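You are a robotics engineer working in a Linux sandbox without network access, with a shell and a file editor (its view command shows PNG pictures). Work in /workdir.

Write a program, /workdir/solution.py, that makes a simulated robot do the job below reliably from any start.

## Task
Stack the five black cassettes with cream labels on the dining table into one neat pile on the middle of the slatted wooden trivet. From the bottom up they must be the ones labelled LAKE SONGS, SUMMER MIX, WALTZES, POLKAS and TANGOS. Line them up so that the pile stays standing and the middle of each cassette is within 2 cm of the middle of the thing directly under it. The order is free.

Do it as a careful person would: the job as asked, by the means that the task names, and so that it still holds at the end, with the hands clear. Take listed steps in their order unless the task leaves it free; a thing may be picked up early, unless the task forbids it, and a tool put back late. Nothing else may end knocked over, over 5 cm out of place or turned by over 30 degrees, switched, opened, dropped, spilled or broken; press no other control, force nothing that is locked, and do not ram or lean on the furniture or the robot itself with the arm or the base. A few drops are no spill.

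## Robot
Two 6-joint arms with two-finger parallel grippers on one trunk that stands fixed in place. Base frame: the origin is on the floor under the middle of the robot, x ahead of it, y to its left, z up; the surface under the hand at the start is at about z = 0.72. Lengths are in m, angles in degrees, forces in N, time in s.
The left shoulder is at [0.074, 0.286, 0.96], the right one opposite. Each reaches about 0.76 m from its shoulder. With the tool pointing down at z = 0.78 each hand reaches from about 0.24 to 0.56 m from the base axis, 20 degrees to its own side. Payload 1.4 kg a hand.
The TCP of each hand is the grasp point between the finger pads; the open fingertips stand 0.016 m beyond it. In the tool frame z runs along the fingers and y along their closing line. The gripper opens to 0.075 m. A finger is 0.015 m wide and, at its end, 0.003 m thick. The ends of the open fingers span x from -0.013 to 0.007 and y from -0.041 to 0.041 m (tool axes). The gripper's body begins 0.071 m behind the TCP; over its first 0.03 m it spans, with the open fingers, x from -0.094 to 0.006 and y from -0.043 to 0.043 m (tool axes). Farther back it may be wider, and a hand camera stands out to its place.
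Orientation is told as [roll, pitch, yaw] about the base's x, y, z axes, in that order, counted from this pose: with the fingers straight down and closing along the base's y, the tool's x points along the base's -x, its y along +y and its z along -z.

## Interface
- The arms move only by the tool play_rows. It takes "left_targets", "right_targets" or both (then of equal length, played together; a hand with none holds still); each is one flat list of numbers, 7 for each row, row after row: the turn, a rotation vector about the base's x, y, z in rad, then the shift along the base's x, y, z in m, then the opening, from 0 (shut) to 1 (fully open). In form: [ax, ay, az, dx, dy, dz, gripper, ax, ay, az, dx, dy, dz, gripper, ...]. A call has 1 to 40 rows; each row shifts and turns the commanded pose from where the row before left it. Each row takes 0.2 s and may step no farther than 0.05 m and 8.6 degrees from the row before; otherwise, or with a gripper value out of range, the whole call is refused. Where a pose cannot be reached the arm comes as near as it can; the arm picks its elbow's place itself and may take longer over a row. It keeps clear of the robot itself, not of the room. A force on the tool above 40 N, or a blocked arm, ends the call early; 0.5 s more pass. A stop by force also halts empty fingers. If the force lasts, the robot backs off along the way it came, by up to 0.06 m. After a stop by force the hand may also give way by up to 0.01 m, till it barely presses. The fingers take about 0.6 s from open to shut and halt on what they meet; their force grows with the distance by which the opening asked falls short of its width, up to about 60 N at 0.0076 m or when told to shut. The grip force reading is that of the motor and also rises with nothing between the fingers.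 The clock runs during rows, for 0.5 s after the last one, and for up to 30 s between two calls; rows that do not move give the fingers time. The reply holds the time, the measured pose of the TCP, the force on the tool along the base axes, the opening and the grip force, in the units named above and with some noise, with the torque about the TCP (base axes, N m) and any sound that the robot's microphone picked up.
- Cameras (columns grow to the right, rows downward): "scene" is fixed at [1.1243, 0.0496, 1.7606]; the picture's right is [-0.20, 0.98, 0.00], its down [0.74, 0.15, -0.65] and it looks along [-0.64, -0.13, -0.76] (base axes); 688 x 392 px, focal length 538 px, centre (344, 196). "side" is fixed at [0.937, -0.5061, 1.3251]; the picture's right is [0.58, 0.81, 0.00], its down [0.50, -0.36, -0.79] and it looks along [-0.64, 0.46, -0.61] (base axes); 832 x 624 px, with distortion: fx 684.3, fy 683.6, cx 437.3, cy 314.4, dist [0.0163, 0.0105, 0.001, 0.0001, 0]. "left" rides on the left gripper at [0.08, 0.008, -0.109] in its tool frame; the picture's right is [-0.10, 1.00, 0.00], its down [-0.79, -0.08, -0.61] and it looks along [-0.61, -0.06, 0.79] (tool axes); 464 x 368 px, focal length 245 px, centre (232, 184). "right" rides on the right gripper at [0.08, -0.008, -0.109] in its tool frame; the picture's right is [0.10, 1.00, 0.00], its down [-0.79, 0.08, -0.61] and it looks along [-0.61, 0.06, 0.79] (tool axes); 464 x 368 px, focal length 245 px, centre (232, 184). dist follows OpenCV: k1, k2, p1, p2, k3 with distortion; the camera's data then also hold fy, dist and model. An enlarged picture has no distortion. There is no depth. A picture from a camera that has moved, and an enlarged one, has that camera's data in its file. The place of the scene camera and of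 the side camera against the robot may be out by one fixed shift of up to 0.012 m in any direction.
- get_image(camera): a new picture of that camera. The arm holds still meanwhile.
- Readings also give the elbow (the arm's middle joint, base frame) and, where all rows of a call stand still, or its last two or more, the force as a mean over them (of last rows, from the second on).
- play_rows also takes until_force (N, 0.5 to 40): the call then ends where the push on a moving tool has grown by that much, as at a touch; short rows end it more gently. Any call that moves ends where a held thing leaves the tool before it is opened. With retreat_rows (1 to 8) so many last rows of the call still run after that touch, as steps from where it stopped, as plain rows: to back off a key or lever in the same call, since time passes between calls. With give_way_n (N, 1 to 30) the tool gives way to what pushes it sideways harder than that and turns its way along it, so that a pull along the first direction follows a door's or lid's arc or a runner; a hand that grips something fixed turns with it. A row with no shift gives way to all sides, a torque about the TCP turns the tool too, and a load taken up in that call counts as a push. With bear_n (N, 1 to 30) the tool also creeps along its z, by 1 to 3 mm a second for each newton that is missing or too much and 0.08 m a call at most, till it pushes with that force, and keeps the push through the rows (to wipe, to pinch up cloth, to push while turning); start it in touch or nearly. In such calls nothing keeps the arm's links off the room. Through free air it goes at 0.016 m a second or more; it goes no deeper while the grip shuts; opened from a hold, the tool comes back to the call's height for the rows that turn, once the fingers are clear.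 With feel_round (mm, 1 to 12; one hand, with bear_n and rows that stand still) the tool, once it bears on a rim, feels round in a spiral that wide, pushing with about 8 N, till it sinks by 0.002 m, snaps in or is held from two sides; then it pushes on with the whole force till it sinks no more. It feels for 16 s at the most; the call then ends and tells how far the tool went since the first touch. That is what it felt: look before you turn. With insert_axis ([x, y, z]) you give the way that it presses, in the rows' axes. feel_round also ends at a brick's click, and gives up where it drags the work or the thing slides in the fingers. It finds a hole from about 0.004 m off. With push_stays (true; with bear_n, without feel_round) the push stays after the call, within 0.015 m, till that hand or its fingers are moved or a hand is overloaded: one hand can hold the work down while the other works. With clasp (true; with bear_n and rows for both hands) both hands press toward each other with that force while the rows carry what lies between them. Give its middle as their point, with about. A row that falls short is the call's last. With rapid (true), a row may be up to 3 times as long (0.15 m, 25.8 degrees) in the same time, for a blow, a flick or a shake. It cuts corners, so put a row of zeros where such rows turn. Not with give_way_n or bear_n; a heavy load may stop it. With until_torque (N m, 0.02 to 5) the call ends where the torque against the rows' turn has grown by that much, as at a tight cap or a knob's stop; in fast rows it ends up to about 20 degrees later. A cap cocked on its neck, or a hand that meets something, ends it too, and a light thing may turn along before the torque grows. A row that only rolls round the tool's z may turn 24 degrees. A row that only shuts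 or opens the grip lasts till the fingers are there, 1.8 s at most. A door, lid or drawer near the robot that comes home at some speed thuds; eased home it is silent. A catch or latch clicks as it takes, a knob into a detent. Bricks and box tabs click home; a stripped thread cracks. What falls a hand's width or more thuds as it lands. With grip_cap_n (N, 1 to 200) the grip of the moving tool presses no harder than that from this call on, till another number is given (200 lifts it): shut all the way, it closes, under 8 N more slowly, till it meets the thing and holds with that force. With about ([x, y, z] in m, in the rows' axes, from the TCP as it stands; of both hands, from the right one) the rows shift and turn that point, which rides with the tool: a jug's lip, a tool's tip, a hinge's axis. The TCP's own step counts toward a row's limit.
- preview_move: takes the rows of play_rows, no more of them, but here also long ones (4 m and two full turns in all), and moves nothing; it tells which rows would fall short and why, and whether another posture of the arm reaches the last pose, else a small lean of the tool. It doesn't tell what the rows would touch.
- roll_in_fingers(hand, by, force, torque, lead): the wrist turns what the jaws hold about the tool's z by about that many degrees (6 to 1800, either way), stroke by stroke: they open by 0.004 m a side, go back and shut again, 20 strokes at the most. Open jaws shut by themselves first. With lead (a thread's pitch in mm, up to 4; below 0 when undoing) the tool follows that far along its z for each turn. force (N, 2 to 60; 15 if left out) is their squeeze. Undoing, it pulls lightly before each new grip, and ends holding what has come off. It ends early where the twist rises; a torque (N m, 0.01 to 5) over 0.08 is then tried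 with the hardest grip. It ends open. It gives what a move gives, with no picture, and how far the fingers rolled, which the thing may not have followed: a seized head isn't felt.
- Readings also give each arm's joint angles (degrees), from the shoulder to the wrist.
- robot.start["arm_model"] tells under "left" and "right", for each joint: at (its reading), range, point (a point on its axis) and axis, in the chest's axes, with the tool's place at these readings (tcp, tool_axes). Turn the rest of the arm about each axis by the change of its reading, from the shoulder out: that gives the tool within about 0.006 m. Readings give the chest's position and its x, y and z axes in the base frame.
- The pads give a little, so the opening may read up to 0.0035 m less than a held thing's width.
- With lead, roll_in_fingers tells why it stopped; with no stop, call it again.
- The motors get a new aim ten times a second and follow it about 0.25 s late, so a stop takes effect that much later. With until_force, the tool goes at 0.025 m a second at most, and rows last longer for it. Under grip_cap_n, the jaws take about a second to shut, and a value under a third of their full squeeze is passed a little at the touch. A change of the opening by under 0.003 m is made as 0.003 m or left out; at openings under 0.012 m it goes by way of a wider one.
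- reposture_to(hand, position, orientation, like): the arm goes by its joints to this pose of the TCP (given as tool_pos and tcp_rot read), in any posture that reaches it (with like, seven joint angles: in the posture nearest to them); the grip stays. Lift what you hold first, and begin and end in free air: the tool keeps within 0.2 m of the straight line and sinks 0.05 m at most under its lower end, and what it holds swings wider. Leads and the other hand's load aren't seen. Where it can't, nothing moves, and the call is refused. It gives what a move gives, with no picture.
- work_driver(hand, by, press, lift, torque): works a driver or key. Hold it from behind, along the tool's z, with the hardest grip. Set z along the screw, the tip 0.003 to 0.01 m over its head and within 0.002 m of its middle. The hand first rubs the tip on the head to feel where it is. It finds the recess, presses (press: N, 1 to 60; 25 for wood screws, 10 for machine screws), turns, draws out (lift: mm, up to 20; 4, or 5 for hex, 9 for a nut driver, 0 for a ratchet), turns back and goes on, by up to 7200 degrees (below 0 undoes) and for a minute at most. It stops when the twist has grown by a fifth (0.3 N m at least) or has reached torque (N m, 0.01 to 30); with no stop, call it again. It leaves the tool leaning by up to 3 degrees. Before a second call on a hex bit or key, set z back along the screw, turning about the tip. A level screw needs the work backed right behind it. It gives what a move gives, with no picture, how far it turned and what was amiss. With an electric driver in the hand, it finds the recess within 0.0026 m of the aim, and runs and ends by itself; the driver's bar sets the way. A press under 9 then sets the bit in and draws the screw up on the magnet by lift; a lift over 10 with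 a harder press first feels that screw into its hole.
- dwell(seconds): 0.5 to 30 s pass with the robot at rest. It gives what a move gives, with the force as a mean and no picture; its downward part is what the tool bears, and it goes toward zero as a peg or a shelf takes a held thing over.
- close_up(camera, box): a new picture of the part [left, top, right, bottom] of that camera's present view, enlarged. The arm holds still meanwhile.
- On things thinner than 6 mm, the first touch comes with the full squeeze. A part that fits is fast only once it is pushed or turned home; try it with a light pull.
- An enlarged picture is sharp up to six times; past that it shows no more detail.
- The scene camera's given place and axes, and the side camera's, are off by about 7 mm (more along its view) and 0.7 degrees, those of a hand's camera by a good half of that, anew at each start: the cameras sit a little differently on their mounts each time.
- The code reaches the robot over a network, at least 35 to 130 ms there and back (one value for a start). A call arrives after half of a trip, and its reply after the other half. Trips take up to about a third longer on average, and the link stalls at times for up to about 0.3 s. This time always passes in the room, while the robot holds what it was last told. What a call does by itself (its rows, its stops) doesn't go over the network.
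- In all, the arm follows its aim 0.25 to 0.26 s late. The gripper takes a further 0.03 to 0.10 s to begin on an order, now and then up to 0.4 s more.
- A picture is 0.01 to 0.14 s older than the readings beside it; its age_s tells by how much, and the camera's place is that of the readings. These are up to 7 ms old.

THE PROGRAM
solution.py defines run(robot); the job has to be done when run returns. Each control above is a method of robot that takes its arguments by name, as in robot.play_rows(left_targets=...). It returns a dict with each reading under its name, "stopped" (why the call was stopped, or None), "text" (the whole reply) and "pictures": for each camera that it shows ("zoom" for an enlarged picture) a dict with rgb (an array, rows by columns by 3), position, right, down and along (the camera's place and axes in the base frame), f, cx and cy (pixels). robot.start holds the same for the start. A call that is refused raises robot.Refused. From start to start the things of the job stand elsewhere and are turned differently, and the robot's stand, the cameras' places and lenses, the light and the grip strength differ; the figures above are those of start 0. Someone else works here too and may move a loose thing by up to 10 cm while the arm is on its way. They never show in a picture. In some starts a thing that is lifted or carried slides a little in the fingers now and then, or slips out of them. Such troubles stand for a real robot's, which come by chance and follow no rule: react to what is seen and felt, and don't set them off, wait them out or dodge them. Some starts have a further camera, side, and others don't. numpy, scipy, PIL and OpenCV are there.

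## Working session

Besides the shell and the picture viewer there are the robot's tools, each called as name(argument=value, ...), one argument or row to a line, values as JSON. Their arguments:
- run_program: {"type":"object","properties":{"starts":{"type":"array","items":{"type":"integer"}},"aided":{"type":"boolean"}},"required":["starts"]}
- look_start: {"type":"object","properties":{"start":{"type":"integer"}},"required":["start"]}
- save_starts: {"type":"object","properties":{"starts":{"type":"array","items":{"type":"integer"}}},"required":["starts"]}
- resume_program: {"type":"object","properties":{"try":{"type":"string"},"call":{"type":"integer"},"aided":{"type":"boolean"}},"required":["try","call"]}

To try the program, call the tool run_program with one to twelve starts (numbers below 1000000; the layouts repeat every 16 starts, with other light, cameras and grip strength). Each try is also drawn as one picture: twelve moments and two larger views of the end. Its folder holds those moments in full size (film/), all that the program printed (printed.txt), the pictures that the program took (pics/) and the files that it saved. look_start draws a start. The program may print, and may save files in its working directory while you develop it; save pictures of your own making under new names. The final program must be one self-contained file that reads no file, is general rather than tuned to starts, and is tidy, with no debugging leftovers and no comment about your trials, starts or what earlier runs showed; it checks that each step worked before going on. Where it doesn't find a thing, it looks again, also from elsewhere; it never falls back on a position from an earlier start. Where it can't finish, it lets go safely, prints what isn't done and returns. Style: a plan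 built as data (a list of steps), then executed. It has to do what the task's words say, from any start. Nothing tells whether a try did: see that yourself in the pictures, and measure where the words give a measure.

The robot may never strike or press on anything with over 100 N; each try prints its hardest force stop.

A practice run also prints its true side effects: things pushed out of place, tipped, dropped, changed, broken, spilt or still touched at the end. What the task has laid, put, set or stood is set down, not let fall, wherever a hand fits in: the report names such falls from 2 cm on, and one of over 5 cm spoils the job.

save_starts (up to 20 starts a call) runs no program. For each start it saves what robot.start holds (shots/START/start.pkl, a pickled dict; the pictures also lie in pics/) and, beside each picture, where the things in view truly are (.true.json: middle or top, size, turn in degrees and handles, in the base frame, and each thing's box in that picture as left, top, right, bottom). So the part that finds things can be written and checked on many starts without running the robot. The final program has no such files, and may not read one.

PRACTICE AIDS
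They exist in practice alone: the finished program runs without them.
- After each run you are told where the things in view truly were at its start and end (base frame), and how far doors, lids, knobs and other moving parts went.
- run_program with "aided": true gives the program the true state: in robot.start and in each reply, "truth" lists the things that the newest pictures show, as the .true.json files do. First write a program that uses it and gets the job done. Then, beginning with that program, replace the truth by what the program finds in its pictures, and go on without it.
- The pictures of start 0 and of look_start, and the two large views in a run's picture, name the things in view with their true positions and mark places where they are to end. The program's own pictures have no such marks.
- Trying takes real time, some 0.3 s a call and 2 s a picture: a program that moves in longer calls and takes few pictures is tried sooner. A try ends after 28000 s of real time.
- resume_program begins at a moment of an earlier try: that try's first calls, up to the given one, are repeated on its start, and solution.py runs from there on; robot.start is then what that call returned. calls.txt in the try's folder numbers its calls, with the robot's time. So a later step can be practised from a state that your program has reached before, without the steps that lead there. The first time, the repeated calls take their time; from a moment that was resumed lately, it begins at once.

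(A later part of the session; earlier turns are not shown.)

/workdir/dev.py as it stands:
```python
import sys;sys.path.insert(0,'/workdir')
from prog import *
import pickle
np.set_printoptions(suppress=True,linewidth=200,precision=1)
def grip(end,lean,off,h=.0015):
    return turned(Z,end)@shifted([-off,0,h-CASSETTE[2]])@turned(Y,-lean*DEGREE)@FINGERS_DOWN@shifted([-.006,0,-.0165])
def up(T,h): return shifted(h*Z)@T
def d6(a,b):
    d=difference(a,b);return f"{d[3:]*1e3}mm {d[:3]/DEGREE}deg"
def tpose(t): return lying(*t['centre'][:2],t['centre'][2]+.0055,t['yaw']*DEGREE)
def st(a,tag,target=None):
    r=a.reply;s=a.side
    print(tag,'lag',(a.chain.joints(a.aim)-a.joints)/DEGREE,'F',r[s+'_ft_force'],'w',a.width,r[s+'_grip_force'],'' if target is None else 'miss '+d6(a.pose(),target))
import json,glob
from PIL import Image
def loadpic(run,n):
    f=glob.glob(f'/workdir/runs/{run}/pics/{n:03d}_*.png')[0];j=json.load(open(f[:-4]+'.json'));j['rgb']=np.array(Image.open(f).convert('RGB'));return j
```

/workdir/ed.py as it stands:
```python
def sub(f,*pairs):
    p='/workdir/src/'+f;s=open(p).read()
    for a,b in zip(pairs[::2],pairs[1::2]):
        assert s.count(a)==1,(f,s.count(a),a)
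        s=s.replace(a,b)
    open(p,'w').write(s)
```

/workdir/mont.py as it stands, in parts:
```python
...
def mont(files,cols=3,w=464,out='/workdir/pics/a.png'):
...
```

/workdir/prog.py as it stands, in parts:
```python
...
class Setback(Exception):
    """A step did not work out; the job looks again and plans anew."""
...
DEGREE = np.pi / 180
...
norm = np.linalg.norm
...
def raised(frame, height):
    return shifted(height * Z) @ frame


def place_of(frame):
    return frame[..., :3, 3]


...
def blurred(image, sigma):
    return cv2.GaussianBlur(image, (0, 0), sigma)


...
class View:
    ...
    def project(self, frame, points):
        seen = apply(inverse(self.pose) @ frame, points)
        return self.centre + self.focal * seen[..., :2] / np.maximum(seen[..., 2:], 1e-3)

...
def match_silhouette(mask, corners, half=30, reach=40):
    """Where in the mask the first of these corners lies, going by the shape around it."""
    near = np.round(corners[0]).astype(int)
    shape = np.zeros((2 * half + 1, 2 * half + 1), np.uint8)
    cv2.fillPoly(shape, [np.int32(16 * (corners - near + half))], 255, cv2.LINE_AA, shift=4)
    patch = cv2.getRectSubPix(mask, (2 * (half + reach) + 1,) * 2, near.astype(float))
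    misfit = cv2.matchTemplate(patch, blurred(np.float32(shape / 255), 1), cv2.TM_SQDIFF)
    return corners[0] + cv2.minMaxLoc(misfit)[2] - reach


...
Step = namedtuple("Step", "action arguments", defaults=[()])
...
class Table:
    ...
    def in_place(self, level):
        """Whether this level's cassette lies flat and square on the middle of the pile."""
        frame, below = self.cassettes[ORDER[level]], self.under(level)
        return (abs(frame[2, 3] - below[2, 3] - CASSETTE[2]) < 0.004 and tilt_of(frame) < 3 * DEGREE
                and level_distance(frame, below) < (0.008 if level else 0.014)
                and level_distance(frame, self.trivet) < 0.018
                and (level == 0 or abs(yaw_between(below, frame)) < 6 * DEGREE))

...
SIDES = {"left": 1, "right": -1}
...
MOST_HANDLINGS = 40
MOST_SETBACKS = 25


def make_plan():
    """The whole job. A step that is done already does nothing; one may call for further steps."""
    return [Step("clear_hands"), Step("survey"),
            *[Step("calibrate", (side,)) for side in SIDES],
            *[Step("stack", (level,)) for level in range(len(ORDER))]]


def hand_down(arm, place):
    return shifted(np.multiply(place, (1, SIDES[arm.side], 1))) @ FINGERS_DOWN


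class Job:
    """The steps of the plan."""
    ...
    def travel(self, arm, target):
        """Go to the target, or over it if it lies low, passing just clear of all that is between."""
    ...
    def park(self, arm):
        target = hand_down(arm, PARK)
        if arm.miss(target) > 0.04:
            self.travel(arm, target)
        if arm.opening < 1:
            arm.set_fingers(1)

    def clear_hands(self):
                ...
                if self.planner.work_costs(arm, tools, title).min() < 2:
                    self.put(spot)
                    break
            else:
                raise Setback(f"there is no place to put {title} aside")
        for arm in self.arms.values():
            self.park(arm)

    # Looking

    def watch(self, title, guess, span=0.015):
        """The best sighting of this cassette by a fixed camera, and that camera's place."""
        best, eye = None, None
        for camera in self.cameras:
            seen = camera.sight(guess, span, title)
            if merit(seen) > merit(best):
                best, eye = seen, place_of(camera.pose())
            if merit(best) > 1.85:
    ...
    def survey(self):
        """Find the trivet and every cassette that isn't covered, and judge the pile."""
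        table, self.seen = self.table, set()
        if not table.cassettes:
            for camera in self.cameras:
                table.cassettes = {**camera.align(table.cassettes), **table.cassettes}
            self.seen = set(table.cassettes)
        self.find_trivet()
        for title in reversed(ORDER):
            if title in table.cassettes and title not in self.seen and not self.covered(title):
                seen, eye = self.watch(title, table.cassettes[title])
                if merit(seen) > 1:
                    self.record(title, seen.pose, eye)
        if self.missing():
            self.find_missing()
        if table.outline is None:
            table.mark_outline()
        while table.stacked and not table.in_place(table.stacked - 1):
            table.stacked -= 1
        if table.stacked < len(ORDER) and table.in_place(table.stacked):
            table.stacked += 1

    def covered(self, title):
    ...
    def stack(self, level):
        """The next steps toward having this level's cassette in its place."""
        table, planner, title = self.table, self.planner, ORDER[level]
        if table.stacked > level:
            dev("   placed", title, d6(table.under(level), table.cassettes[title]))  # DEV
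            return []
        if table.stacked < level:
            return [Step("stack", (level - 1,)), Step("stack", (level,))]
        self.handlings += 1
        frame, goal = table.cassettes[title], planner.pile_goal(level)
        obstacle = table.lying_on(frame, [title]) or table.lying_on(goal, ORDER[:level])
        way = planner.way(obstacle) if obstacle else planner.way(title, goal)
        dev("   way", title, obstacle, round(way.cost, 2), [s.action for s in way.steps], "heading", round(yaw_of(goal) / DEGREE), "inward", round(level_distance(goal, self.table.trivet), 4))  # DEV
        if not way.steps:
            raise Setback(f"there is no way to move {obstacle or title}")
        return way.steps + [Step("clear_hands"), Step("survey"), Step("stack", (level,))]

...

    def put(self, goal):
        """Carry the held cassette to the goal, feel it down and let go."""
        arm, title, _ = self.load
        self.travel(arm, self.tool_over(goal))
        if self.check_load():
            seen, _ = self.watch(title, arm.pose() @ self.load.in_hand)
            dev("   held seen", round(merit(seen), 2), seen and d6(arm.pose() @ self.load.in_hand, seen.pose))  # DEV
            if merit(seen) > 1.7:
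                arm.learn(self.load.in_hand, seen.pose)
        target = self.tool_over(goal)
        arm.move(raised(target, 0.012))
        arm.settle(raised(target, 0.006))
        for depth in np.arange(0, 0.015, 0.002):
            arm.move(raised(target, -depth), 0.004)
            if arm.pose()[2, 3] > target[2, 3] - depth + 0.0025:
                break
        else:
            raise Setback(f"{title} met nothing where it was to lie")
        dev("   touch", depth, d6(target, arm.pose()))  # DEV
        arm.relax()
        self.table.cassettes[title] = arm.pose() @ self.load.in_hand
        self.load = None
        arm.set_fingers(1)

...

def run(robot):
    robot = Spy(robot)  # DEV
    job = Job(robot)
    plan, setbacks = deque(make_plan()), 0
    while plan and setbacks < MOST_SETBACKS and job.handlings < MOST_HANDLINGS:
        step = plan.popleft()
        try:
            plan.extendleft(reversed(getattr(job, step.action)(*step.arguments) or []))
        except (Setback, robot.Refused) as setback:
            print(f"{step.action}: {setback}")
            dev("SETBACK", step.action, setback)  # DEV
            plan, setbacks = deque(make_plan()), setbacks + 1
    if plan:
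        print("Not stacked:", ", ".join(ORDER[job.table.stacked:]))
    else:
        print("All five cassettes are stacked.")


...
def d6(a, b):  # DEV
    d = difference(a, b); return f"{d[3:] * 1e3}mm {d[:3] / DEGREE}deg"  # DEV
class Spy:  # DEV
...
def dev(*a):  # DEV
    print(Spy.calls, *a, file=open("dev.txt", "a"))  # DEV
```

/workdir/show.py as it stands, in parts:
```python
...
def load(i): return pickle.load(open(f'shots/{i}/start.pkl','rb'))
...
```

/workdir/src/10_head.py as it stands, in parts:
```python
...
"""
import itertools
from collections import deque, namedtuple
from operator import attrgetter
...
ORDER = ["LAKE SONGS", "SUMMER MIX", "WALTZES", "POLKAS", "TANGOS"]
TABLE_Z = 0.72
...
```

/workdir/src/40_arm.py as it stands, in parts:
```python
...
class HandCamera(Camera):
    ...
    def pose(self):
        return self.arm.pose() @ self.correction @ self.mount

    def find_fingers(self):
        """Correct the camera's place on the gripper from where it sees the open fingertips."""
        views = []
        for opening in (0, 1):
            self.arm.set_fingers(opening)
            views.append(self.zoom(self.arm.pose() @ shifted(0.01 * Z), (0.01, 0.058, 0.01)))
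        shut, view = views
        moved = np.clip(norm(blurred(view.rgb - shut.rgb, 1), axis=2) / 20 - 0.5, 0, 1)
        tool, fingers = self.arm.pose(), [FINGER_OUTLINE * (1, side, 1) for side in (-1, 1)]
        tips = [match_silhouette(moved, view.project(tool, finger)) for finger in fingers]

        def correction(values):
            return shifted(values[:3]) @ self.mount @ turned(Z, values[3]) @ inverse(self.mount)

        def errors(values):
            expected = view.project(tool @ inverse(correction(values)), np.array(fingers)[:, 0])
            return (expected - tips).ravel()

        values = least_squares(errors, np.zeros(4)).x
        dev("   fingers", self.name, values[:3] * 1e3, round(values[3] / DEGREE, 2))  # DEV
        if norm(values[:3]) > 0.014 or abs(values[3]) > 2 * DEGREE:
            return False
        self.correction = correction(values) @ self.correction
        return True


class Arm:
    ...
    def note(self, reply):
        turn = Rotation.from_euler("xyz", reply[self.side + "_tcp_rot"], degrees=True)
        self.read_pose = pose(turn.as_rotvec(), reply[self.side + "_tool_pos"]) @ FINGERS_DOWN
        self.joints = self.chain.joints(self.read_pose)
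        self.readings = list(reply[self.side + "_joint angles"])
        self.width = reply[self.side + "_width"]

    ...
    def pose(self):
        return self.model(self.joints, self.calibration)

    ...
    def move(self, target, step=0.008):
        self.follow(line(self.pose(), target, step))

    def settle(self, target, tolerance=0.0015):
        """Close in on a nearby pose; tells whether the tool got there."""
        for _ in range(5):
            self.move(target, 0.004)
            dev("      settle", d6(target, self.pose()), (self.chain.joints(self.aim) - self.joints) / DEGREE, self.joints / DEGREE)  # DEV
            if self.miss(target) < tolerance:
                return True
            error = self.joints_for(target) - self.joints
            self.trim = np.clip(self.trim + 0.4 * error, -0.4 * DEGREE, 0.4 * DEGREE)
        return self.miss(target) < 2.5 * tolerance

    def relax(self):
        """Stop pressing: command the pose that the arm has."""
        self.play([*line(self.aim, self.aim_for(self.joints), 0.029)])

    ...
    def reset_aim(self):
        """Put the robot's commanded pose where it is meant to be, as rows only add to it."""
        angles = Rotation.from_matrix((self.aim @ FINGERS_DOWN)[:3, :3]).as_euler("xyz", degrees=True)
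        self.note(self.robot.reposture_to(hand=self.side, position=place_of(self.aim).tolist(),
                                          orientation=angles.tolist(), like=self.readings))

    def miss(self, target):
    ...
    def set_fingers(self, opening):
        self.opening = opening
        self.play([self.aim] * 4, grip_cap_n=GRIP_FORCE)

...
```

View /workdir/pics/a.png

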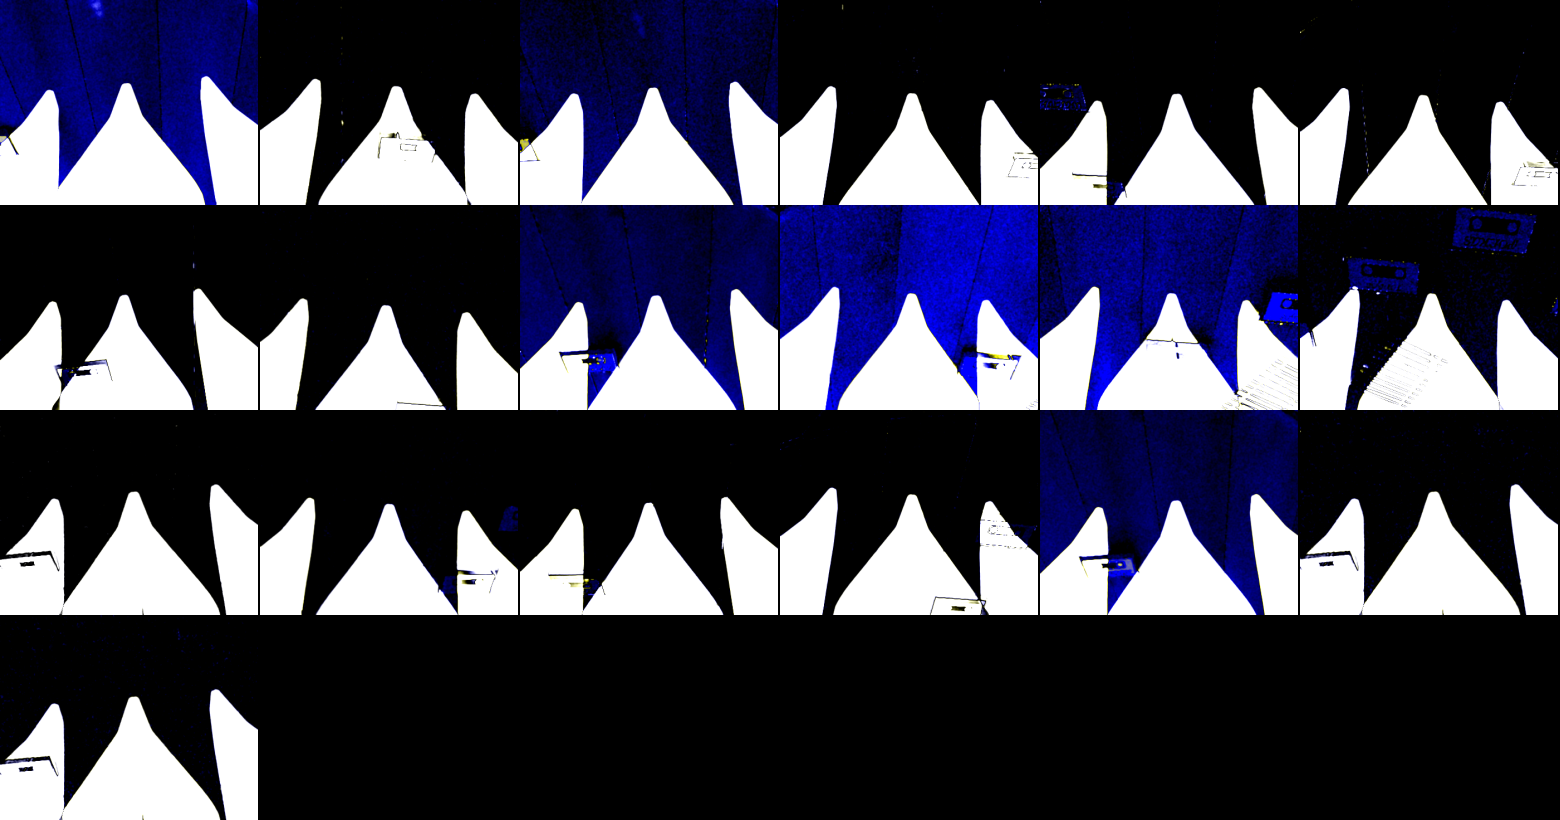

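```bash
cd /workdir; python - <<'E'
from ed import sub
sub('30_vision.py',
'''    """Where in the mask the first of these corners lies, going by the shape around it."""''',
'''    """Where in the mask the first of these corners lies, going by the shape around it, and the misfit."""''',
'''    misfit = cv2.matchTemplate(patch, blurred(np.float32(shape / 255), 1), cv2.TM_SQDIFF)
    return corners[0] + cv2.minMaxLoc(misfit)[2] - reach
''','''    misfits = cv2.matchTemplate(patch, blurred(np.float32(shape / 255), 1), cv2.TM_SQDIFF)
    misfit, _, cell, _ = cv2.minMaxLoc(misfits)
    return corners[0] + cell - reach, misfit / shape.size
''')
sub('40_arm.py',
'''        shut, view = views
        moved = np.clip(norm(blurred(view.rgb - shut.rgb, 1), axis=2) / 20 - 0.5, 0, 1)
''','''        before, view = views
        exposure = np.median(view.rgb / (before.rgb + 1), axis=(0, 1))
        moved = np.clip(norm(blurred(view.rgb - exposure * before.rgb, 1), axis=2) / 20 - 0.5, 0, 1)
''',
"tips = [match_silhouette(moved, view.project(tool, finger)) for finger in fingers]",
"tips, misfits = zip(*[match_silhouette(moved, view.project(tool, finger)) for finger in fingers])",
'round(values[3] / DEGREE, 2))  # DEV','round(values[3] / DEGREE, 2), "misfit %.3f %.3f" % misfits)  # DEV',
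"if norm(values[:3]) > 0.014 or abs(values[3]) > 2 * DEGREE:","if max(misfits) > 0.05 or norm(values[:3]) > 0.016 or abs(values[3]) > 2 * DEGREE:",
"-0.4 * DEGREE, 0.4 * DEGREE","-0.6 * DEGREE, 0.6 * DEGREE",
'''        self.note(self.robot.reposture_to(hand=self.side, position=place_of(self.aim).tolist(),
                                          orientation=angles.tolist(), like=self.readings))
''','''        before = self.read_pose  # DEV
        with contextlib.suppress(self.robot.Refused):
            self.note(self.robot.reposture_to(hand=self.side, position=place_of(self.aim).tolist(),
                                              orientation=angles.tolist(), like=self.readings))
        dev("      reset", d6(self.aim, before), "->", d6(self.aim, self.read_pose))  # DEV
''')
sub('10_head.py',"import itertools\n","import contextlib\nimport itertools\n")
sub('60_job.py',
'''            self.travel(arm, target)
        if arm.opening < 1:
''','''            self.travel(arm, target)
            arm.reset_aim()
        if arm.opening < 1:
''',
'''        while table.stacked and not table.in_place(table.stacked - 1):
            table.stacked -= 1
        if table.stacked < len(ORDER) and table.in_place(table.stacked):
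            table.stacked += 1
''','''        if table.stacked and not table.in_place(table.stacked - 1):
            table.stacked -= 1
            return [Step("survey")]
        if table.stacked < len(ORDER) and table.in_place(table.stacked):
            table.stacked += 1
        return []
''',
'''    # Looking
''','''    def let_go(self):
        """Lower what is held straight down until it rests on something, and open the fingers."""
        if self.load:
            arm, start = self.load.arm, self.load.arm.pose()
            with contextlib.suppress(Setback):
                self.feel_down(arm, start, start[2, 3] - TABLE_Z)
            self.load = None
            arm.set_fingers(1)

    # Looking
''',
'''        for depth in np.arange(0, 0.015, 0.002):
            arm.move(raised(target, -depth), 0.004)
            if arm.pose()[2, 3] > target[2, 3] - depth + 0.0025:
                break
        else:
            raise Setback(f"{title} met nothing where it was to lie")
        dev("   touch", depth, d6(target, arm.pose()))  # DEV
        arm.relax()
''','''        self.feel_down(arm, target, 0.007)
''',
'''    def put(self, goal):''','''    def feel_down(self, arm, start, most):
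        """Lower the tool from this pose in small steps until it stays behind its command."""
        for depth in np.arange(0, most + 0.004, 0.002):
            arm.move(raised(start, -depth), 0.004)
            dev("      feel", round(depth, 4), d6(start, arm.pose()), arm.reply[arm.side + "_ft_force"])  # DEV
            if arm.pose()[2, 3] > start[2, 3] - depth + 0.0025:
                arm.relax()
                return
        raise Setback("the cassette met nothing where it was to lie")

    def put(self, goal):''',
)
s=open('src/60_job.py').read()
i=s.index('def run(robot):')
s=s[:i]+'''def execute(job, plan):
    """Work through the steps and those that they call for; tells whether all went well."""
    steps = deque(plan)
    while steps:
        step = steps.popleft()
        try:
            steps.extendleft(reversed(getattr(job, step.action)(*step.arguments) or []))
        except Exception as setback:
            print(f"{step.action}: {setback}")
            dev("SETBACK", step.action, setback, "" if isinstance(setback, Setback) else __import__("traceback").format_exc())  # DEV
            return False
    return True


def run(robot):
    robot = Spy(robot)  # DEV
    job = Job(robot)
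    if any(execute(job, PLAN) for _ in range(MOST_SETBACKS)):
        print("All five cassettes are stacked.")
        return
    for step in WAY_OUT:
        execute(job, [step])
    print("Not stacked:", ", ".join(ORDER[job.table.stacked:]) or "none, but the pile is unchecked")
'''
i=s.index('def make_plan():');j=s.index('def hand_down')
s=s[:i].rstrip()+'''

# The whole job. A step that is done already does nothing, and a step may call for further steps.
PLAN = [Step("clear_hands"), Step("survey"),
        *[Step("calibrate", (side,)) for side in SIDES],
        *[Step("stack", (level,)) for level in range(len(ORDER))]]
WAY_OUT = [Step("clear_hands"), Step("let_go"), Step("clear_hands")]


'''+s[j:]
s=s.replace('''        self.handlings += 1
''','''        self.handlings += 1
        if self.handlings > MOST_HANDLINGS:
            raise Setback("too many attempts")
''')
s=s.replace("MOST_SETBACKS = 25","MOST_SETBACKS = 8  # DEV")
open('src/60_job.py','w').write(s)
E
./build.sh && cp prog.py solution.py
```

```text
(no output)
```

run_program(
  starts=[4,7,15],
)

```text
start 4: the program ran to its end; ended at 666 s after 504 calls; force stops 0; side effects: none; picture: runs/015_start4/film.png
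truly, at the start (base frame, m): cassette middle [0.546, 0.268, 0.725], turned -90.0 degrees; slatted trivet middle [0.67, -0.052, 0.724], turned -137.0 degrees; cassette middle [0.542, -0.27, 0.725], turned -90.0 degrees; cassette middle [0.378, 0.098, 0.725], turned -90.0 degrees; cassette middle [0.477, -0.023, 0.725], turned -90.0 degrees; cassette middle [0.402, -0.201, 0.725], turned -90.0 degrees
truly, at the end (base frame, m): cassette middle [0.677, -0.05, 0.733], turned -162.0 degrees; slatted trivet middle [0.67, -0.052, 0.724], turned -137.0 degrees; cassette middle [0.677, -0.048, 0.744], turned -161.0 degrees; cassette middle [0.676, -0.051, 0.755], turned -161.0 degrees; cassette middle [0.565, 0.017, 0.725], turned -137.0 degrees; cassette middle [0.402, -0.201, 0.725], turned -90.0 degrees
take: LAKE SONGS is not where it was
put: WALTZES sits so in the fingers that its place is out of reach
put: WALTZES sits so in the fingers that its place is out of reach
put: WALTZES sits so in the fingers that its place is out of reach
put: WALTZES sits so in the fingers that its place is out of reach
put: WALTZES sits so in the fingers that its place is out of reach
put: POLKAS sits so in the fingers that its place is out of reach
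put: POLKAS sits so in the fingers that its place is out of reach
Not stacked: POLKAS, TANGOS

start 7: the program ran to its end; ended at 497 s after 355 calls; force stops 0; side effects: none; picture: runs/015_start7/film.png
truly, at the start (base frame, m): cassette middle [0.583, 0.26, 0.725], turned -90.0 degrees; slatted trivet middle [0.682, 0.013, 0.724], turned 144.0 degrees; cassette middle [0.613, -0.299, 0.725], turned -90.0 degrees; cassette middle [0.482, 0.097, 0.725], turned -90.0 degrees; cassette middle [0.392, -0.065, 0.725], turned -90.0 degrees; cassette middle [0.421, -0.268, 0.725], turned -90.0 degrees
truly, at the end (base frame, m): cassette middle [0.681, 0.01, 0.733], turned -25.0 degrees; slatted trivet middle [0.682, 0.013, 0.724], turned 144.0 degrees; cassette middle [0.683, 0.009, 0.744], turned -25.0 degrees; cassette middle [0.686, 0.007, 0.755], turned -25.0 degrees; cassette middle [0.688, 0.007, 0.766], turned -25.0 degrees; cassette middle [0.688, 0.008, 0.777], turned -24.0 degrees
put: the left arm was stopped: stopped in row 8 (left hand): the held thing left the tool; the commanded pose is now the measured one
put: TANGOS sits so in the fingers that its place is out of reach
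All five cassettes are stacked.

start 15: the program ran to its end; ended at 303 s after 233 calls; force stops 0; side effects: none; picture: runs/015_start15/film.png
truly, at the start (base frame, m): cassette middle [0.544, 0.32, 0.725], turned -90.0 degrees; slatted trivet middle [0.593, -0.115, 0.724], turned -26.0 degrees; cassette middle [0.511, -0.294, 0.725], turned -90.0 degrees; cassette middle [0.409, 0.136, 0.725], turned -90.0 degrees; cassette middle [0.328, -0.012, 0.725], turned -90.0 degrees; cassette middle [0.399, -0.137, 0.725], turned -90.0 degrees
truly, at the end (base frame, m): cassette middle [0.596, -0.118, 0.733], turned -26.0 degrees; slatted trivet middle [0.593, -0.115, 0.724], turned -26.0 degrees; cassette middle [0.599, -0.117, 0.744], turned -26.0 degrees; cassette middle [0.599, -0.118, 0.755], turned 154.0 degrees; cassette middle [0.6, -0.119, 0.766], turned 154.0 degrees; cassette middle [0.598, -0.117, 0.777], turned 155.0 degrees
put: the left arm was stopped: stopped in row 16 (left hand): the held thing left the tool; the commanded pose is now the measured one
All five cassettes are stacked.
```

```bash
cd /workdir; grep -v -E "settle|trivet" runs/015_start4/dev.txt | cut -c1-190 | head -130
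```

```text
2       reset [ 0.3 -1.4 -0.9]mm [-0.7  0.3  0.3]deg -> [-0.2 -1.3 -0.5]mm [-0.6  0.4  0.3]deg
27    fingers left [-5.2 -3.4  2.6] 0.33 misfit 0.003 0.006
30    guide LAKE SONGS 2.0 [-33.    6.9  -9.5]mm [ 0.8  6.  -3.7]deg True
33    guide WALTZES 2.0 [-9.   2.8 -1.4]mm [ 0.2  0.6 -0.3]deg True
35    guide POLKAS 2.0 [-0.3 -2.2  1.5]mm [-0.6  0.1 -0.2]deg True
37       reset [-0.2 -0.9 -1.8]mm [-0.2  0.1 -0.1]deg -> [-0.4 -1.  -1.7]mm [-0.2  0.2 -0.1]deg
42    fingers right [1.9 0.9 2.6] 0.17 misfit 0.003 0.003
46    guide TANGOS 2.0 [-34.1  16.7   1.7]mm [-0.4 -4.3  1.1]deg True
49    guide SUMMER MIX 2.0 [-2.6 -3.9 -0.6]mm [-0.4 -0.5 -0.4]deg True
52    guide POLKAS 2.0 [8.  0.6 3.9]mm [ 0.  -0.3 -0.2]deg True
54       reset [ 0.9  0.6 -1. ]mm [0.2 0.1 0. ]deg -> [ 0.8  0.4 -1. ]mm [0.2 0.1 0. ]deg
54    way LAKE SONGS None 8.95 ['take', 'put'] heading 20 inward 0.0
54    approach LAKE SONGS left lean 20 [-0.8  0.   7.7]
58    guide LAKE SONGS 2.0 [4.  0.5 1.8]mm [ 0.1  0.4 -0.1]deg True
63 SETBACK take LAKE SONGS is not where it was 
65       reset [-0.9 -1.4  0.3]mm [ 0.1 -0.1 -0. ]deg -> [-1.  -1.2  0.3]mm [ 0.1 -0.1 -0. ]deg
82    way LAKE SONGS None 6.42 ['drag'] heading 20 inward 0.0
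82    approach LAKE SONGS left lean 12 [ 0.  45.3  8.7]
86    guide LAKE SONGS 2.0 [ 0.7  2.4 -2.2]mm [0.3 0.3 0. ]deg True
89    guide LAKE SONGS 1.97 [0.7 0.6 1.2]mm [ 0.  -0.2  0.1]deg True
93    down [0.1 0.  0.7]mm [-0.   0.   0.1]deg
97       reset [-0.7 -0.5  0.1]mm [ 0.1 -0.2  0.1]deg -> [-0.7 -0.5  0.2]mm [ 0.1 -0.2  0.1]deg
105    way LAKE SONGS None 4.01 ['take', 'put'] heading 20 inward 0.0
105    approach LAKE SONGS right lean 48 [43.5 -0.   5.4]
109    guide LAKE SONGS 1.99 [-1.8  2.3  7.6]mm [0.8 0.1 0.1]deg True
112    guide LAKE SONGS 1.99 [-1.  -1.6  0.1]mm [ 0.2 -0.1 -0.1]deg True
114    down [ 0.  -1.3 -0.8]mm [-0.1  0.1 -0.1]deg
117    load LAKE SONGS 0.89 [-0.1  0.3 -0.1]mm [ 0.1 -0.   0.3]deg [-27.3   0.1  36.2]
119    load LAKE SONGS 0 None None
125       feel 0.0 [-1.9 -0.1 -1.4]mm [-0.1  0.3 -0. ]deg [-0.9, -0.4, -1.0]
126       feel 0.002 [-1.3  0.2 -2.2]mm [-0.   0.1  0.1]deg [-3.3, -0.5, -1.2]
127       feel 0.004 [-1.  -0.7 -5.1]mm [-0.2 -0.  -0.2]deg [-0.3, -0.4, 0.1]
128       feel 0.006 [ 0.2  0.3 -4.4]mm [0.  0.1 0.2]deg [0.3, 0.0, 1.5]
129       feel 0.008 [ 2.5  1.  -4.8]mm [ 0.3 -0.7  0.1]deg [-2.0, -1.4, 0.4]
133       reset [-1.   1.1 -1. ]mm [-0.2 -0.   0.2]deg -> [-1.   1.1 -1. ]mm [-0.2 -0.   0.2]deg
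140    placed LAKE SONGS [ 7.   2.3 11. ]mm [  0.    0.  155.5]deg
140    way SUMMER MIX None 8.74 ['drag'] heading -159 inward 0.0074
140    approach SUMMER MIX right lean 36 [ 0.  42.5  7.9]
143    guide SUMMER MIX 1.99 [-2.4 -0.4 -1.7]mm [-0.5  0.6 -0.1]deg True
147    guide SUMMER MIX 2.0 [-2.3 -0.7 -2.8]mm [ 0.  -0.1 -0. ]deg True
151    down [-0.  -0.1  1.7]mm [ 0.1  0.  -0. ]deg
155       reset [-0.4  0.7  0.1]mm [-0.1  0.1  0.2]deg -> [-0.4  0.6  0.1]mm [-0.1  0.1  0.2]deg
164    way SUMMER MIX None 7.24 ['drag'] heading -159 inward 0.0073
164    approach SUMMER MIX right lean 12 [63.3  0.   8.7]
167    guide SUMMER MIX 2.0 [ 1.8 -1.   0.2]mm [-0.7  0.2  0.5]deg True
172    guide SUMMER MIX 0.61 [-2.4 -0.6 -2.1]mm [ 0.   0.1 -0.1]deg True
175    down [ 0.4  0.1 -0.5]mm [ 0.2 -0.1 -0. ]deg
179       reset [-0.6  0.8 -0.8]mm [0.2 0.3 0.1]deg -> [-0.5  0.7 -0.8]mm [0.2 0.2 0.1]deg
187    way SUMMER MIX None 4.94 ['take', 'put'] heading -159 inward 0.0073
187    approach SUMMER MIX right lean 48 [43.5 -0.   5.4]
190    guide SUMMER MIX 2.0 [-3.  -1.3 -1.1]mm [0.2 0.8 0.2]deg True
193    guide SUMMER MIX 1.99 [-0.4  0.2  0.3]mm [ 0.  -0.2  0. ]deg True
197    down [-1.3  0.1 -0.7]mm [-0.   0.2  0.1]deg
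200    load SUMMER MIX 0.89 [-0.8  1.  -0.3]mm [-0.1 -0.1  0.3]deg [-26.    0.1  36. ]
202    load SUMMER MIX 0 None None
207       feel 0.0 [0.7 0.9 1.5]mm [ 0.3 -0.2  0. ]deg [5.6, 1.1, -0.5]
208       feel 0.002 [1.8 1.5 1.4]mm [ 0.4 -0.7  0.1]deg [0.7, 0.2, 0.2]
212       reset [-2.2  0.3 -0.2]mm [-0.  -0.   0.1]deg -> [-1.3  0.6 -0.4]mm [-0.  -0.   0.2]deg
218    placed SUMMER MIX [ 0.5  1.4 11. ]mm [0.  0.  0.5]deg
218    way WALTZES None 4.43 ['take', 'put'] heading -159 inward 0.0078
218    approach WALTZES right lean 48 [43.5 -0.   5.4]
221    guide WALTZES 2.0 [ 2.5 -0.1  3.7]mm [ 0.6  0.2 -0. ]deg True
224    guide WALTZES 1.99 [-1.2  0.7  0.4]mm [ 0.  -0.1  0.1]deg True
226    down [ 1.6 -0.  -0.7]mm [ 0.   0.  -0.1]deg
229    load WALTZES 0.89 [-0.7 -1.1  0.6]mm [-0.4 -0.  -0.2]deg [-24.8   0.4  35.6]
231    load WALTZES 0.53 [ 12.6  -2.2 -16.4]mm [-0.4 -0.2 -0.1]deg [-12.3  -1.8  19.2]
232    held seen 1.93 [18.2  8.4 -1.1]mm [-0.2 -0.1  0.2]deg
232 SETBACK put WALTZES sits so in the fingers that its place is out of reach 
233    load WALTZES 0.57 [ 0.2 -0.  -0.2]mm [ 0.  0. -0.]deg [-12.1  -1.8  19. ]
235    load WALTZES 0.89 [-13.    2.2  17. ]mm [0.3 0.3 0.2]deg [-25.1   0.4  35.9]
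236    held seen 2.0 [-2.9 -3.2 -0.5]mm [-0.2 -0.5  0.3]deg
240       feel 0.0 [1.5 1.  0.4]mm [ 0.1 -0.1  0.1]deg [0.4, 0.6, -0.8]
241       feel 0.002 [1.3 1.1 0. ]mm [ 0.3 -0.2  0. ]deg [-2.4, -1.2, -0.1]
242       feel 0.004 [2.4 2.  0.4]mm [ 0.5 -0.7  0.1]deg [0.0, -0.2, 0.2]
246       reset [-0.1  0.1  0.7]mm [ 0.1  0.2 -0.1]deg -> [0.5 0.1 0.7]mm [ 0.   0.1 -0.1]deg
252    placed LAKE SONGS [ 7.   2.3 11. ]mm [  0.    0.  155.6]deg
252    placed SUMMER MIX [ 0.5  1.4 11. ]mm [0.  0.  0.5]deg
252    way WALTZES None 4.43 ['take', 'put'] heading -159 inward 0.0078
252    approach WALTZES right lean 48 [43.5 -0.   5.4]
254    guide WALTZES 2.0 [ 0.6  0.9 -0.3]mm [ 0.3  0.  -0.2]deg True
257    guide WALTZES 1.98 [-0.4 -0.6  0.5]mm [ 0.1 -0.1 -0.1]deg True
263    down [-0.7 -0.4 -0.8]mm [ 0.1  0.1 -0.1]deg
266    load WALTZES 0.91 [ 0.4  0.5 -0.5]mm [0.1 0.1 0.1]deg [-25.4   0.2  35.5]
268    load WALTZES 0.56 [ 12.9  -2.2 -16.8]mm [-0.3 -0.2 -0.1]deg [-12.5  -2.   18.7]
269    held seen 1.93 [18.7  7.8 -1. ]mm [-0.1 -0.2  0.1]deg
269 SETBACK put WALTZES sits so in the fingers that its place is out of reach 
270    load WALTZES 0.56 [-0.1  0.   0.1]mm [ 0. -0. -0.]deg [-12.6  -2.   18.7]
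272    load WALTZES 0.88 [-12.9   2.2  16.8]mm [0.2 0.3 0.2]deg [-25.5   0.2  35.5]
273    held seen 2.0 [-1.4 -3.3 -0.3]mm [-0.2 -0.5  0.1]deg
280       feel 0.0 [1.2 0.1 4.6]mm [ 0.  -0.3 -0.2]deg [-0.6, -0.1, -0.5]
284       reset [ 0.3  0.6 -1.6]mm [ 0.4 -0.   0.1]deg -> [ 0.1  0.4 -1.6]mm [0.3 0.1 0.1]deg
290    placed LAKE SONGS [ 7.   2.3 11. ]mm [  0.    0.  155.6]deg
290    placed SUMMER MIX [ 0.5  1.4 11. ]mm [0.  0.  0.5]deg
290    way WALTZES None 4.43 ['take', 'put'] heading -159 inward 0.0078
290    approach WALTZES right lean 48 [43.5 -0.   5.4]
292    guide WALTZES 2.0 [ 1.   1.6 -0.3]mm [ 0.2  0.1 -0.1]deg True
295    guide WALTZES 1.99 [-0.5 -0.7  0.7]mm [ 0.1 -0.1 -0. ]deg True
301    down [0.6 1.4 0.3]mm [ 0.1 -0.   0. ]deg
304    load WALTZES 0.89 [ 0.5 -0.2 -0.2]mm [0.2 0.  0.3]deg [-23.4  -0.   35. ]
306    load WALTZES 0.57 [ 13.   -2.2 -17.1]mm [-0.2 -0.2 -0.1]deg [-10.4  -2.2  17.9]
307    held seen 1.92 [17.8  8.4 -1.1]mm [-0.1 -0.1  0.1]deg
307 SETBACK put WALTZES sits so in the fingers that its place is out of reach 
308    load WALTZES 0.58 [-0.  0.  0.]mm [-0.   0.  -0.1]deg [-10.4  -2.2  18. ]
310    load WALTZES 0.89 [-12.9   2.2  17. ]mm [0.2 0.2 0.2]deg [-23.4   0.   35. ]
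311    held seen 2.0 [-2.9 -2.4 -0.5]mm [-0.2 -0.4  0.2]deg
315       feel 0.0 [0.8 0.3 0.3]mm [-0.   0.1  0.1]deg [5.7, 3.2, -2.7]
316       feel 0.002 [ 0.6  0.9 -0.6]mm [ 0.2 -0.2  0.1]deg [-6.4, -3.9, 2.0]
317       feel 0.004 [2.  1.7 0. ]mm [ 0.3 -0.4  0. ]deg [-1.1, -0.2, 0.5]
321       reset [1.4 0.9 0.1]mm [ 0.3  0.2 -0.2]deg -> [1.  0.7 0.4]mm [ 0.2  0.1 -0.2]deg
327    placed LAKE SONGS [ 7.   2.3 11. ]mm [  0.    0.  155.6]deg
327    placed SUMMER MIX [ 0.5  1.4 11. ]mm [0.  0.  0.5]deg
327    way WALTZES None 4.43 ['take', 'put'] heading -159 inward 0.0078
327    approach WALTZES right lean 48 [43.5 -0.   5.4]
329    guide WALTZES 2.0 [ 0.1  1.8 -0.6]mm [ 0.1 -0.  -0.1]deg True
332    guide WALTZES 1.98 [-0.6 -0.1  0.4]mm [ 0.1 -0.1 -0. ]deg True
335    down [ 1.1 -0.4 -1.1]mm [ 0.1 -0.  -0.1]deg
338    load WALTZES 0.89 [ 0.1 -0.7 -0.7]mm [-0.2  0.  -0. ]deg [-25.3   0.3  34.5]
340    load WALTZES 0.58 [ 12.9  -2.2 -16.5]mm [-0.2 -0.2 -0.2]deg [-12.4  -1.8  17.9]
341    held seen 1.92 [17.4  8.1 -0.6]mm [ 0.  -0.2  0. ]deg
341 SETBACK put WALTZES sits so in the fingers that its place is out of reach 
342    load WALTZES 0.59 [ 0.1  0.  -0.2]mm [-0.1 -0.   0. ]deg [-12.4  -1.8  17.8]
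344    load WALTZES 0.88 [-12.9   2.1  16.7]mm [0.3 0.3 0.3]deg [-25.2   0.3  34.4]
345    held seen 2.0 [-1.7 -2.8 -0.3]mm [-0.2 -0.5  0.1]deg
352       feel 0.0 [1.5 0.9 3.1]mm [-0.1 -0.4 -0.3]deg [-0.3, 1.0, -0.9]
356       reset [ 0.1 -0.2 -1.2]mm [0.2 0.1 0. ]deg -> [-0.1 -0.4 -1.2]mm [ 0.2  0.1 -0.1]deg
362    placed LAKE SONGS [ 7.   2.3 11. ]mm [  0.    0.  155.6]deg
362    placed SUMMER MIX [ 0.5  1.4 11. ]mm [0.  0.  0.5]deg
362    way WALTZES None 4.43 ['take', 'put'] heading -159 inward 0.0078
362    approach WALTZES right lean 48 [43.5 -0.   5.4]
364    guide WALTZES 2.0 [ 1.1  1.2 -0.3]mm [ 0.1 -0.  -0. ]deg True
```

```bash
cd /workdir; cat >> dev.py <<'E'
def picfile(run,call):
    calls=[int(l.split()[0]) for l in open(f'/workdir/runs/{run}/calls.txt') if l.split()[-1] in('close_up','get_image')]
    fs=[f for f in sorted(glob.glob(f'/workdir/runs/{run}/pics/*.png'),key=lambda f:int(f.split('/')[-1].split('_')[0])) if not f.split('/')[-1].startswith('000')]
    assert len(fs)==len(calls),(len(fs),len(calls))
    return fs[max(i for i,c in enumerate(calls) if c<=call)]
def callpic(run,call):
    f=picfile(run,call);j=json.load(open(f[:-4]+'.json'));j['rgb']=np.array(Image.open(f).convert('RGB'));return j
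E
cat > mc.py <<'E'
from dev import *;from mont import mont
mont([picfile(sys.argv[1],int(n)) for n in sys.argv[3:]],int(sys.argv[2]))
E
python mc.py 015_start4 3 117 119 229 231 232 235
```

```text
(no output)
```

View /workdir/pics/a.png

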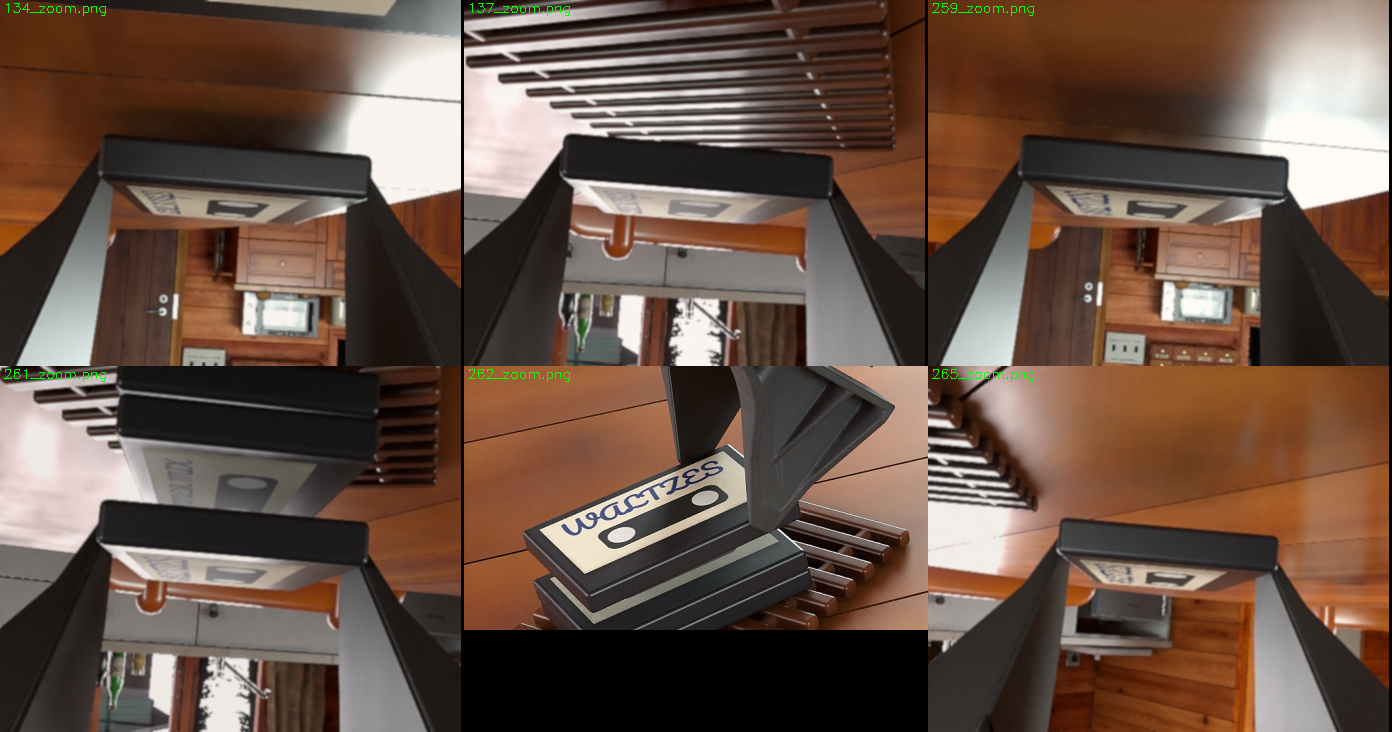

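```bash
cd /workdir; for r in 015_start7 015_start15; do echo $r; grep -E "load|held|SETBACK|STOPPED|BLIND|placed|FORCE|way" runs/$r/dev.txt | awk '!s[$2 $3 $4 $5 $6]++' | cut -c1-150; done
```

```text
015_start7
51    way LAKE SONGS None 7.41 ['drag'] heading -25 inward 0.004
71    way LAKE SONGS None 5.4 ['take', 'put'] heading -25 inward 0.004
82    load LAKE SONGS 0 None None
101    placed LAKE SONGS [-1.9 -2.5 11. ]mm [  -0.    -0.  -168.8]deg
101    way SUMMER MIX None 9.38 ['drag'] heading -25 inward 0.0031
122    way SUMMER MIX None 7.68 ['take', 'put'] heading -25 inward 0.0031
133    load SUMMER MIX 2.0 [-0.5 -0.8  0.1]mm [-0.  -0.   0.2]deg [2.3 0.2 8.3]
135    load SUMMER MIX 2.0 [ 0.7 -0.   2.4]mm [ 0.3 -4.4 -0.1]deg [ 2.9  0.2 10.7]
137    held seen 0.53 [ 0.3 -0.5 -0.3]mm [-0.3 -0.3  0.2]deg
153    way SUMMER MIX None 3.76 ['take', 'put'] heading -25 inward 0.0031
170    load SUMMER MIX 1.98 [ 0.   0.2 -0. ]mm [-0.1 -0.  -0.1]deg [-23.6   0.   36.7]
171    STOPPED stopped in row 8 (left hand): the held thing left the tool; the commanded pose is now the measured one ['t: 228.3', "left joints allow 
171 SETBACK put the left arm was stopped: stopped in row 8 (left hand): the held thing left the tool; the commanded pose is now the measured one 
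194    load SUMMER MIX 1.97 [-0.1 -0.2 -0.1]mm [0.2 0.  0.2]deg [-24.5  -0.2  36.7]
196    load SUMMER MIX 0 None None
212    placed SUMMER MIX [ 2.6 -1.2 11. ]mm [0.  0.  0.1]deg
212    way WALTZES None 3.94 ['take', 'put'] heading -25 inward 0.0032
226    load WALTZES 1.77 [-0.9  0.7  1. ]mm [ 0.2 -0.   0.3]deg [-25.   -0.2  37.3]
228    load WALTZES 0 None None
244    placed WALTZES [ 2.6 -1.4 11. ]mm [0.  0.  0.2]deg
244    way POLKAS None 4.18 ['take', 'put'] heading -24 inward 0.0039
257    load POLKAS 1.69 [ 0.   0.5 -0.3]mm [-0.1 -0.1  0.1]deg [-24.5   0.   35.8]
259    load POLKAS 0 None None
271    placed POLKAS [ 1.6 -0.5 11. ]mm [0.  0.  0.1]deg
271    way TANGOS None 6.3 ['drag'] heading -24 inward 0.0044
289    way TANGOS None 4.54 ['take', 'put'] heading -24 inward 0.0044
306    load TANGOS 0.69 [-0.2 -0.3 -0.2]mm [-0.3 -0.1 -0. ]deg [-26.3   0.1  36.1]
308    load TANGOS 0.53 [ 13.9   1.8 -16.4]mm [0.1 0.3 0.1]deg [-12.5   1.9  19.7]
310    held seen 2.0 [ 20.7 -12.9   0.4]mm [ 0.1  0.  -0.3]deg
310 SETBACK put TANGOS sits so in the fingers that its place is out of reach 
311    load TANGOS 0 None None
313    load TANGOS 1.9 [-13.5  -1.9  17.6]mm [0.  0.  0.1]deg [-26.    0.   37.4]
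315    held seen 2.0 [1.3 1.2 1.7]mm [0.1 0.  0.1]deg
328    way TANGOS None 4.41 ['take', 'put'] heading -24 inward 0.0044
340    load TANGOS 1.95 [-0.2  0.5  0.7]mm [0.3 0.2 0.1]deg [-26.   -0.2  36.5]
355    placed TANGOS [ 0.2  0.8 11. ]mm [0. 0. 0.]deg
015_start15
54    way LAKE SONGS None 6.58 ['take', 'put'] heading -25 inward 0.0
64    load LAKE SONGS 2.0 [ 0.8 -0.8 -0.6]mm [-0.1  0.   0.4]deg [5.5 0.  8.1]
65    STOPPED stopped in row 16 (left hand): the held thing left the tool; the commanded pose is now the measured one ['t: 80.5', "left joints allow a
65 SETBACK put the left arm was stopped: stopped in row 16 (left hand): the held thing left the tool; the commanded pose is now the measured one 
84    way LAKE SONGS None 4.05 ['take', 'put'] heading -25 inward 0.0
95    load LAKE SONGS 1.89 [-0.1 -0.4 -0.2]mm [-0.1 -0.1 -0.2]deg [-26.1   0.2  35.5]
97    load LAKE SONGS 0 None None
111    placed LAKE SONGS [ 2.6 -3.2 11. ]mm [  0.    0.  179.5]deg
111    way SUMMER MIX None 2.14 ['take', 'put'] heading -26 inward 0.0041
125    load SUMMER MIX 1.0 [-0.3  0.8  0.1]mm [-0.2 -0.   0.1]deg [-1.1  0.3  8.9]
127    load SUMMER MIX 0.67 [-0.1 -0.   0.2]mm [ 0.2  0.  -0.1]deg [-1.2  0.2  9. ]
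129    held seen 1.87 [-0.4  0.4 -0.5]mm [-0.2 -0.7 -0. ]deg
145    placed SUMMER MIX [ 3.4  1.7 11. ]mm [0.  0.  0.3]deg
145    way WALTZES None 1.44 ['take', 'put'] heading -25 inward 0.0049
156    load WALTZES 2.0 [ 0.9  0.2 -0.2]mm [-0.2  0.1  0.1]deg [-9.3  0.2 15.7]
158    load WALTZES 1.65 [-0.   0.   0.1]mm [-0.2  0.1  0. ]deg [-9.3  0.2 15.7]
160    held seen 1.96 [-0.6  1.3  1.9]mm [ 0.2 -0.   0.3]deg
175    placed WALTZES [-0.2 -1.1 11. ]mm [  -0.    -0.  -179.9]deg
175    way POLKAS None 1.46 ['take', 'put'] heading 155 inward 0.0051
188    load POLKAS 2.0 [ 1.2 -0.2 -0.9]mm [ 0.2 -0.1  0.2]deg [-10.6   0.2  15.1]
190    load POLKAS 1.65 [-0.1  0.   0.1]mm [-0.2  0.1  0.1]deg [-10.6   0.2  15.2]
192    held seen 1.97 [-0.5  0.3  0.3]mm [0.1 0.1 0.2]deg
206    placed POLKAS [ 0.4 -0.8 11. ]mm [ 0.  0. -0.]deg
206    way TANGOS None 1.51 ['take', 'put'] heading 155 inward 0.0055
216    load TANGOS 2.0 [ 0.2 -0.5 -0.8]mm [ 0.2 -0.  -0.1]deg [-1.5  0.2  8.3]
218    load TANGOS 1.64 [-0.   0.   0.1]mm [-0.2  0.1  0. ]deg [-1.5  0.2  8.4]
220    held seen 1.97 [ 0.1 -1.6  0.7]mm [-0.   0.1 -0.1]deg
233    placed TANGOS [-1.5  1.8 11. ]mm [0.  0.  0.3]deg
```

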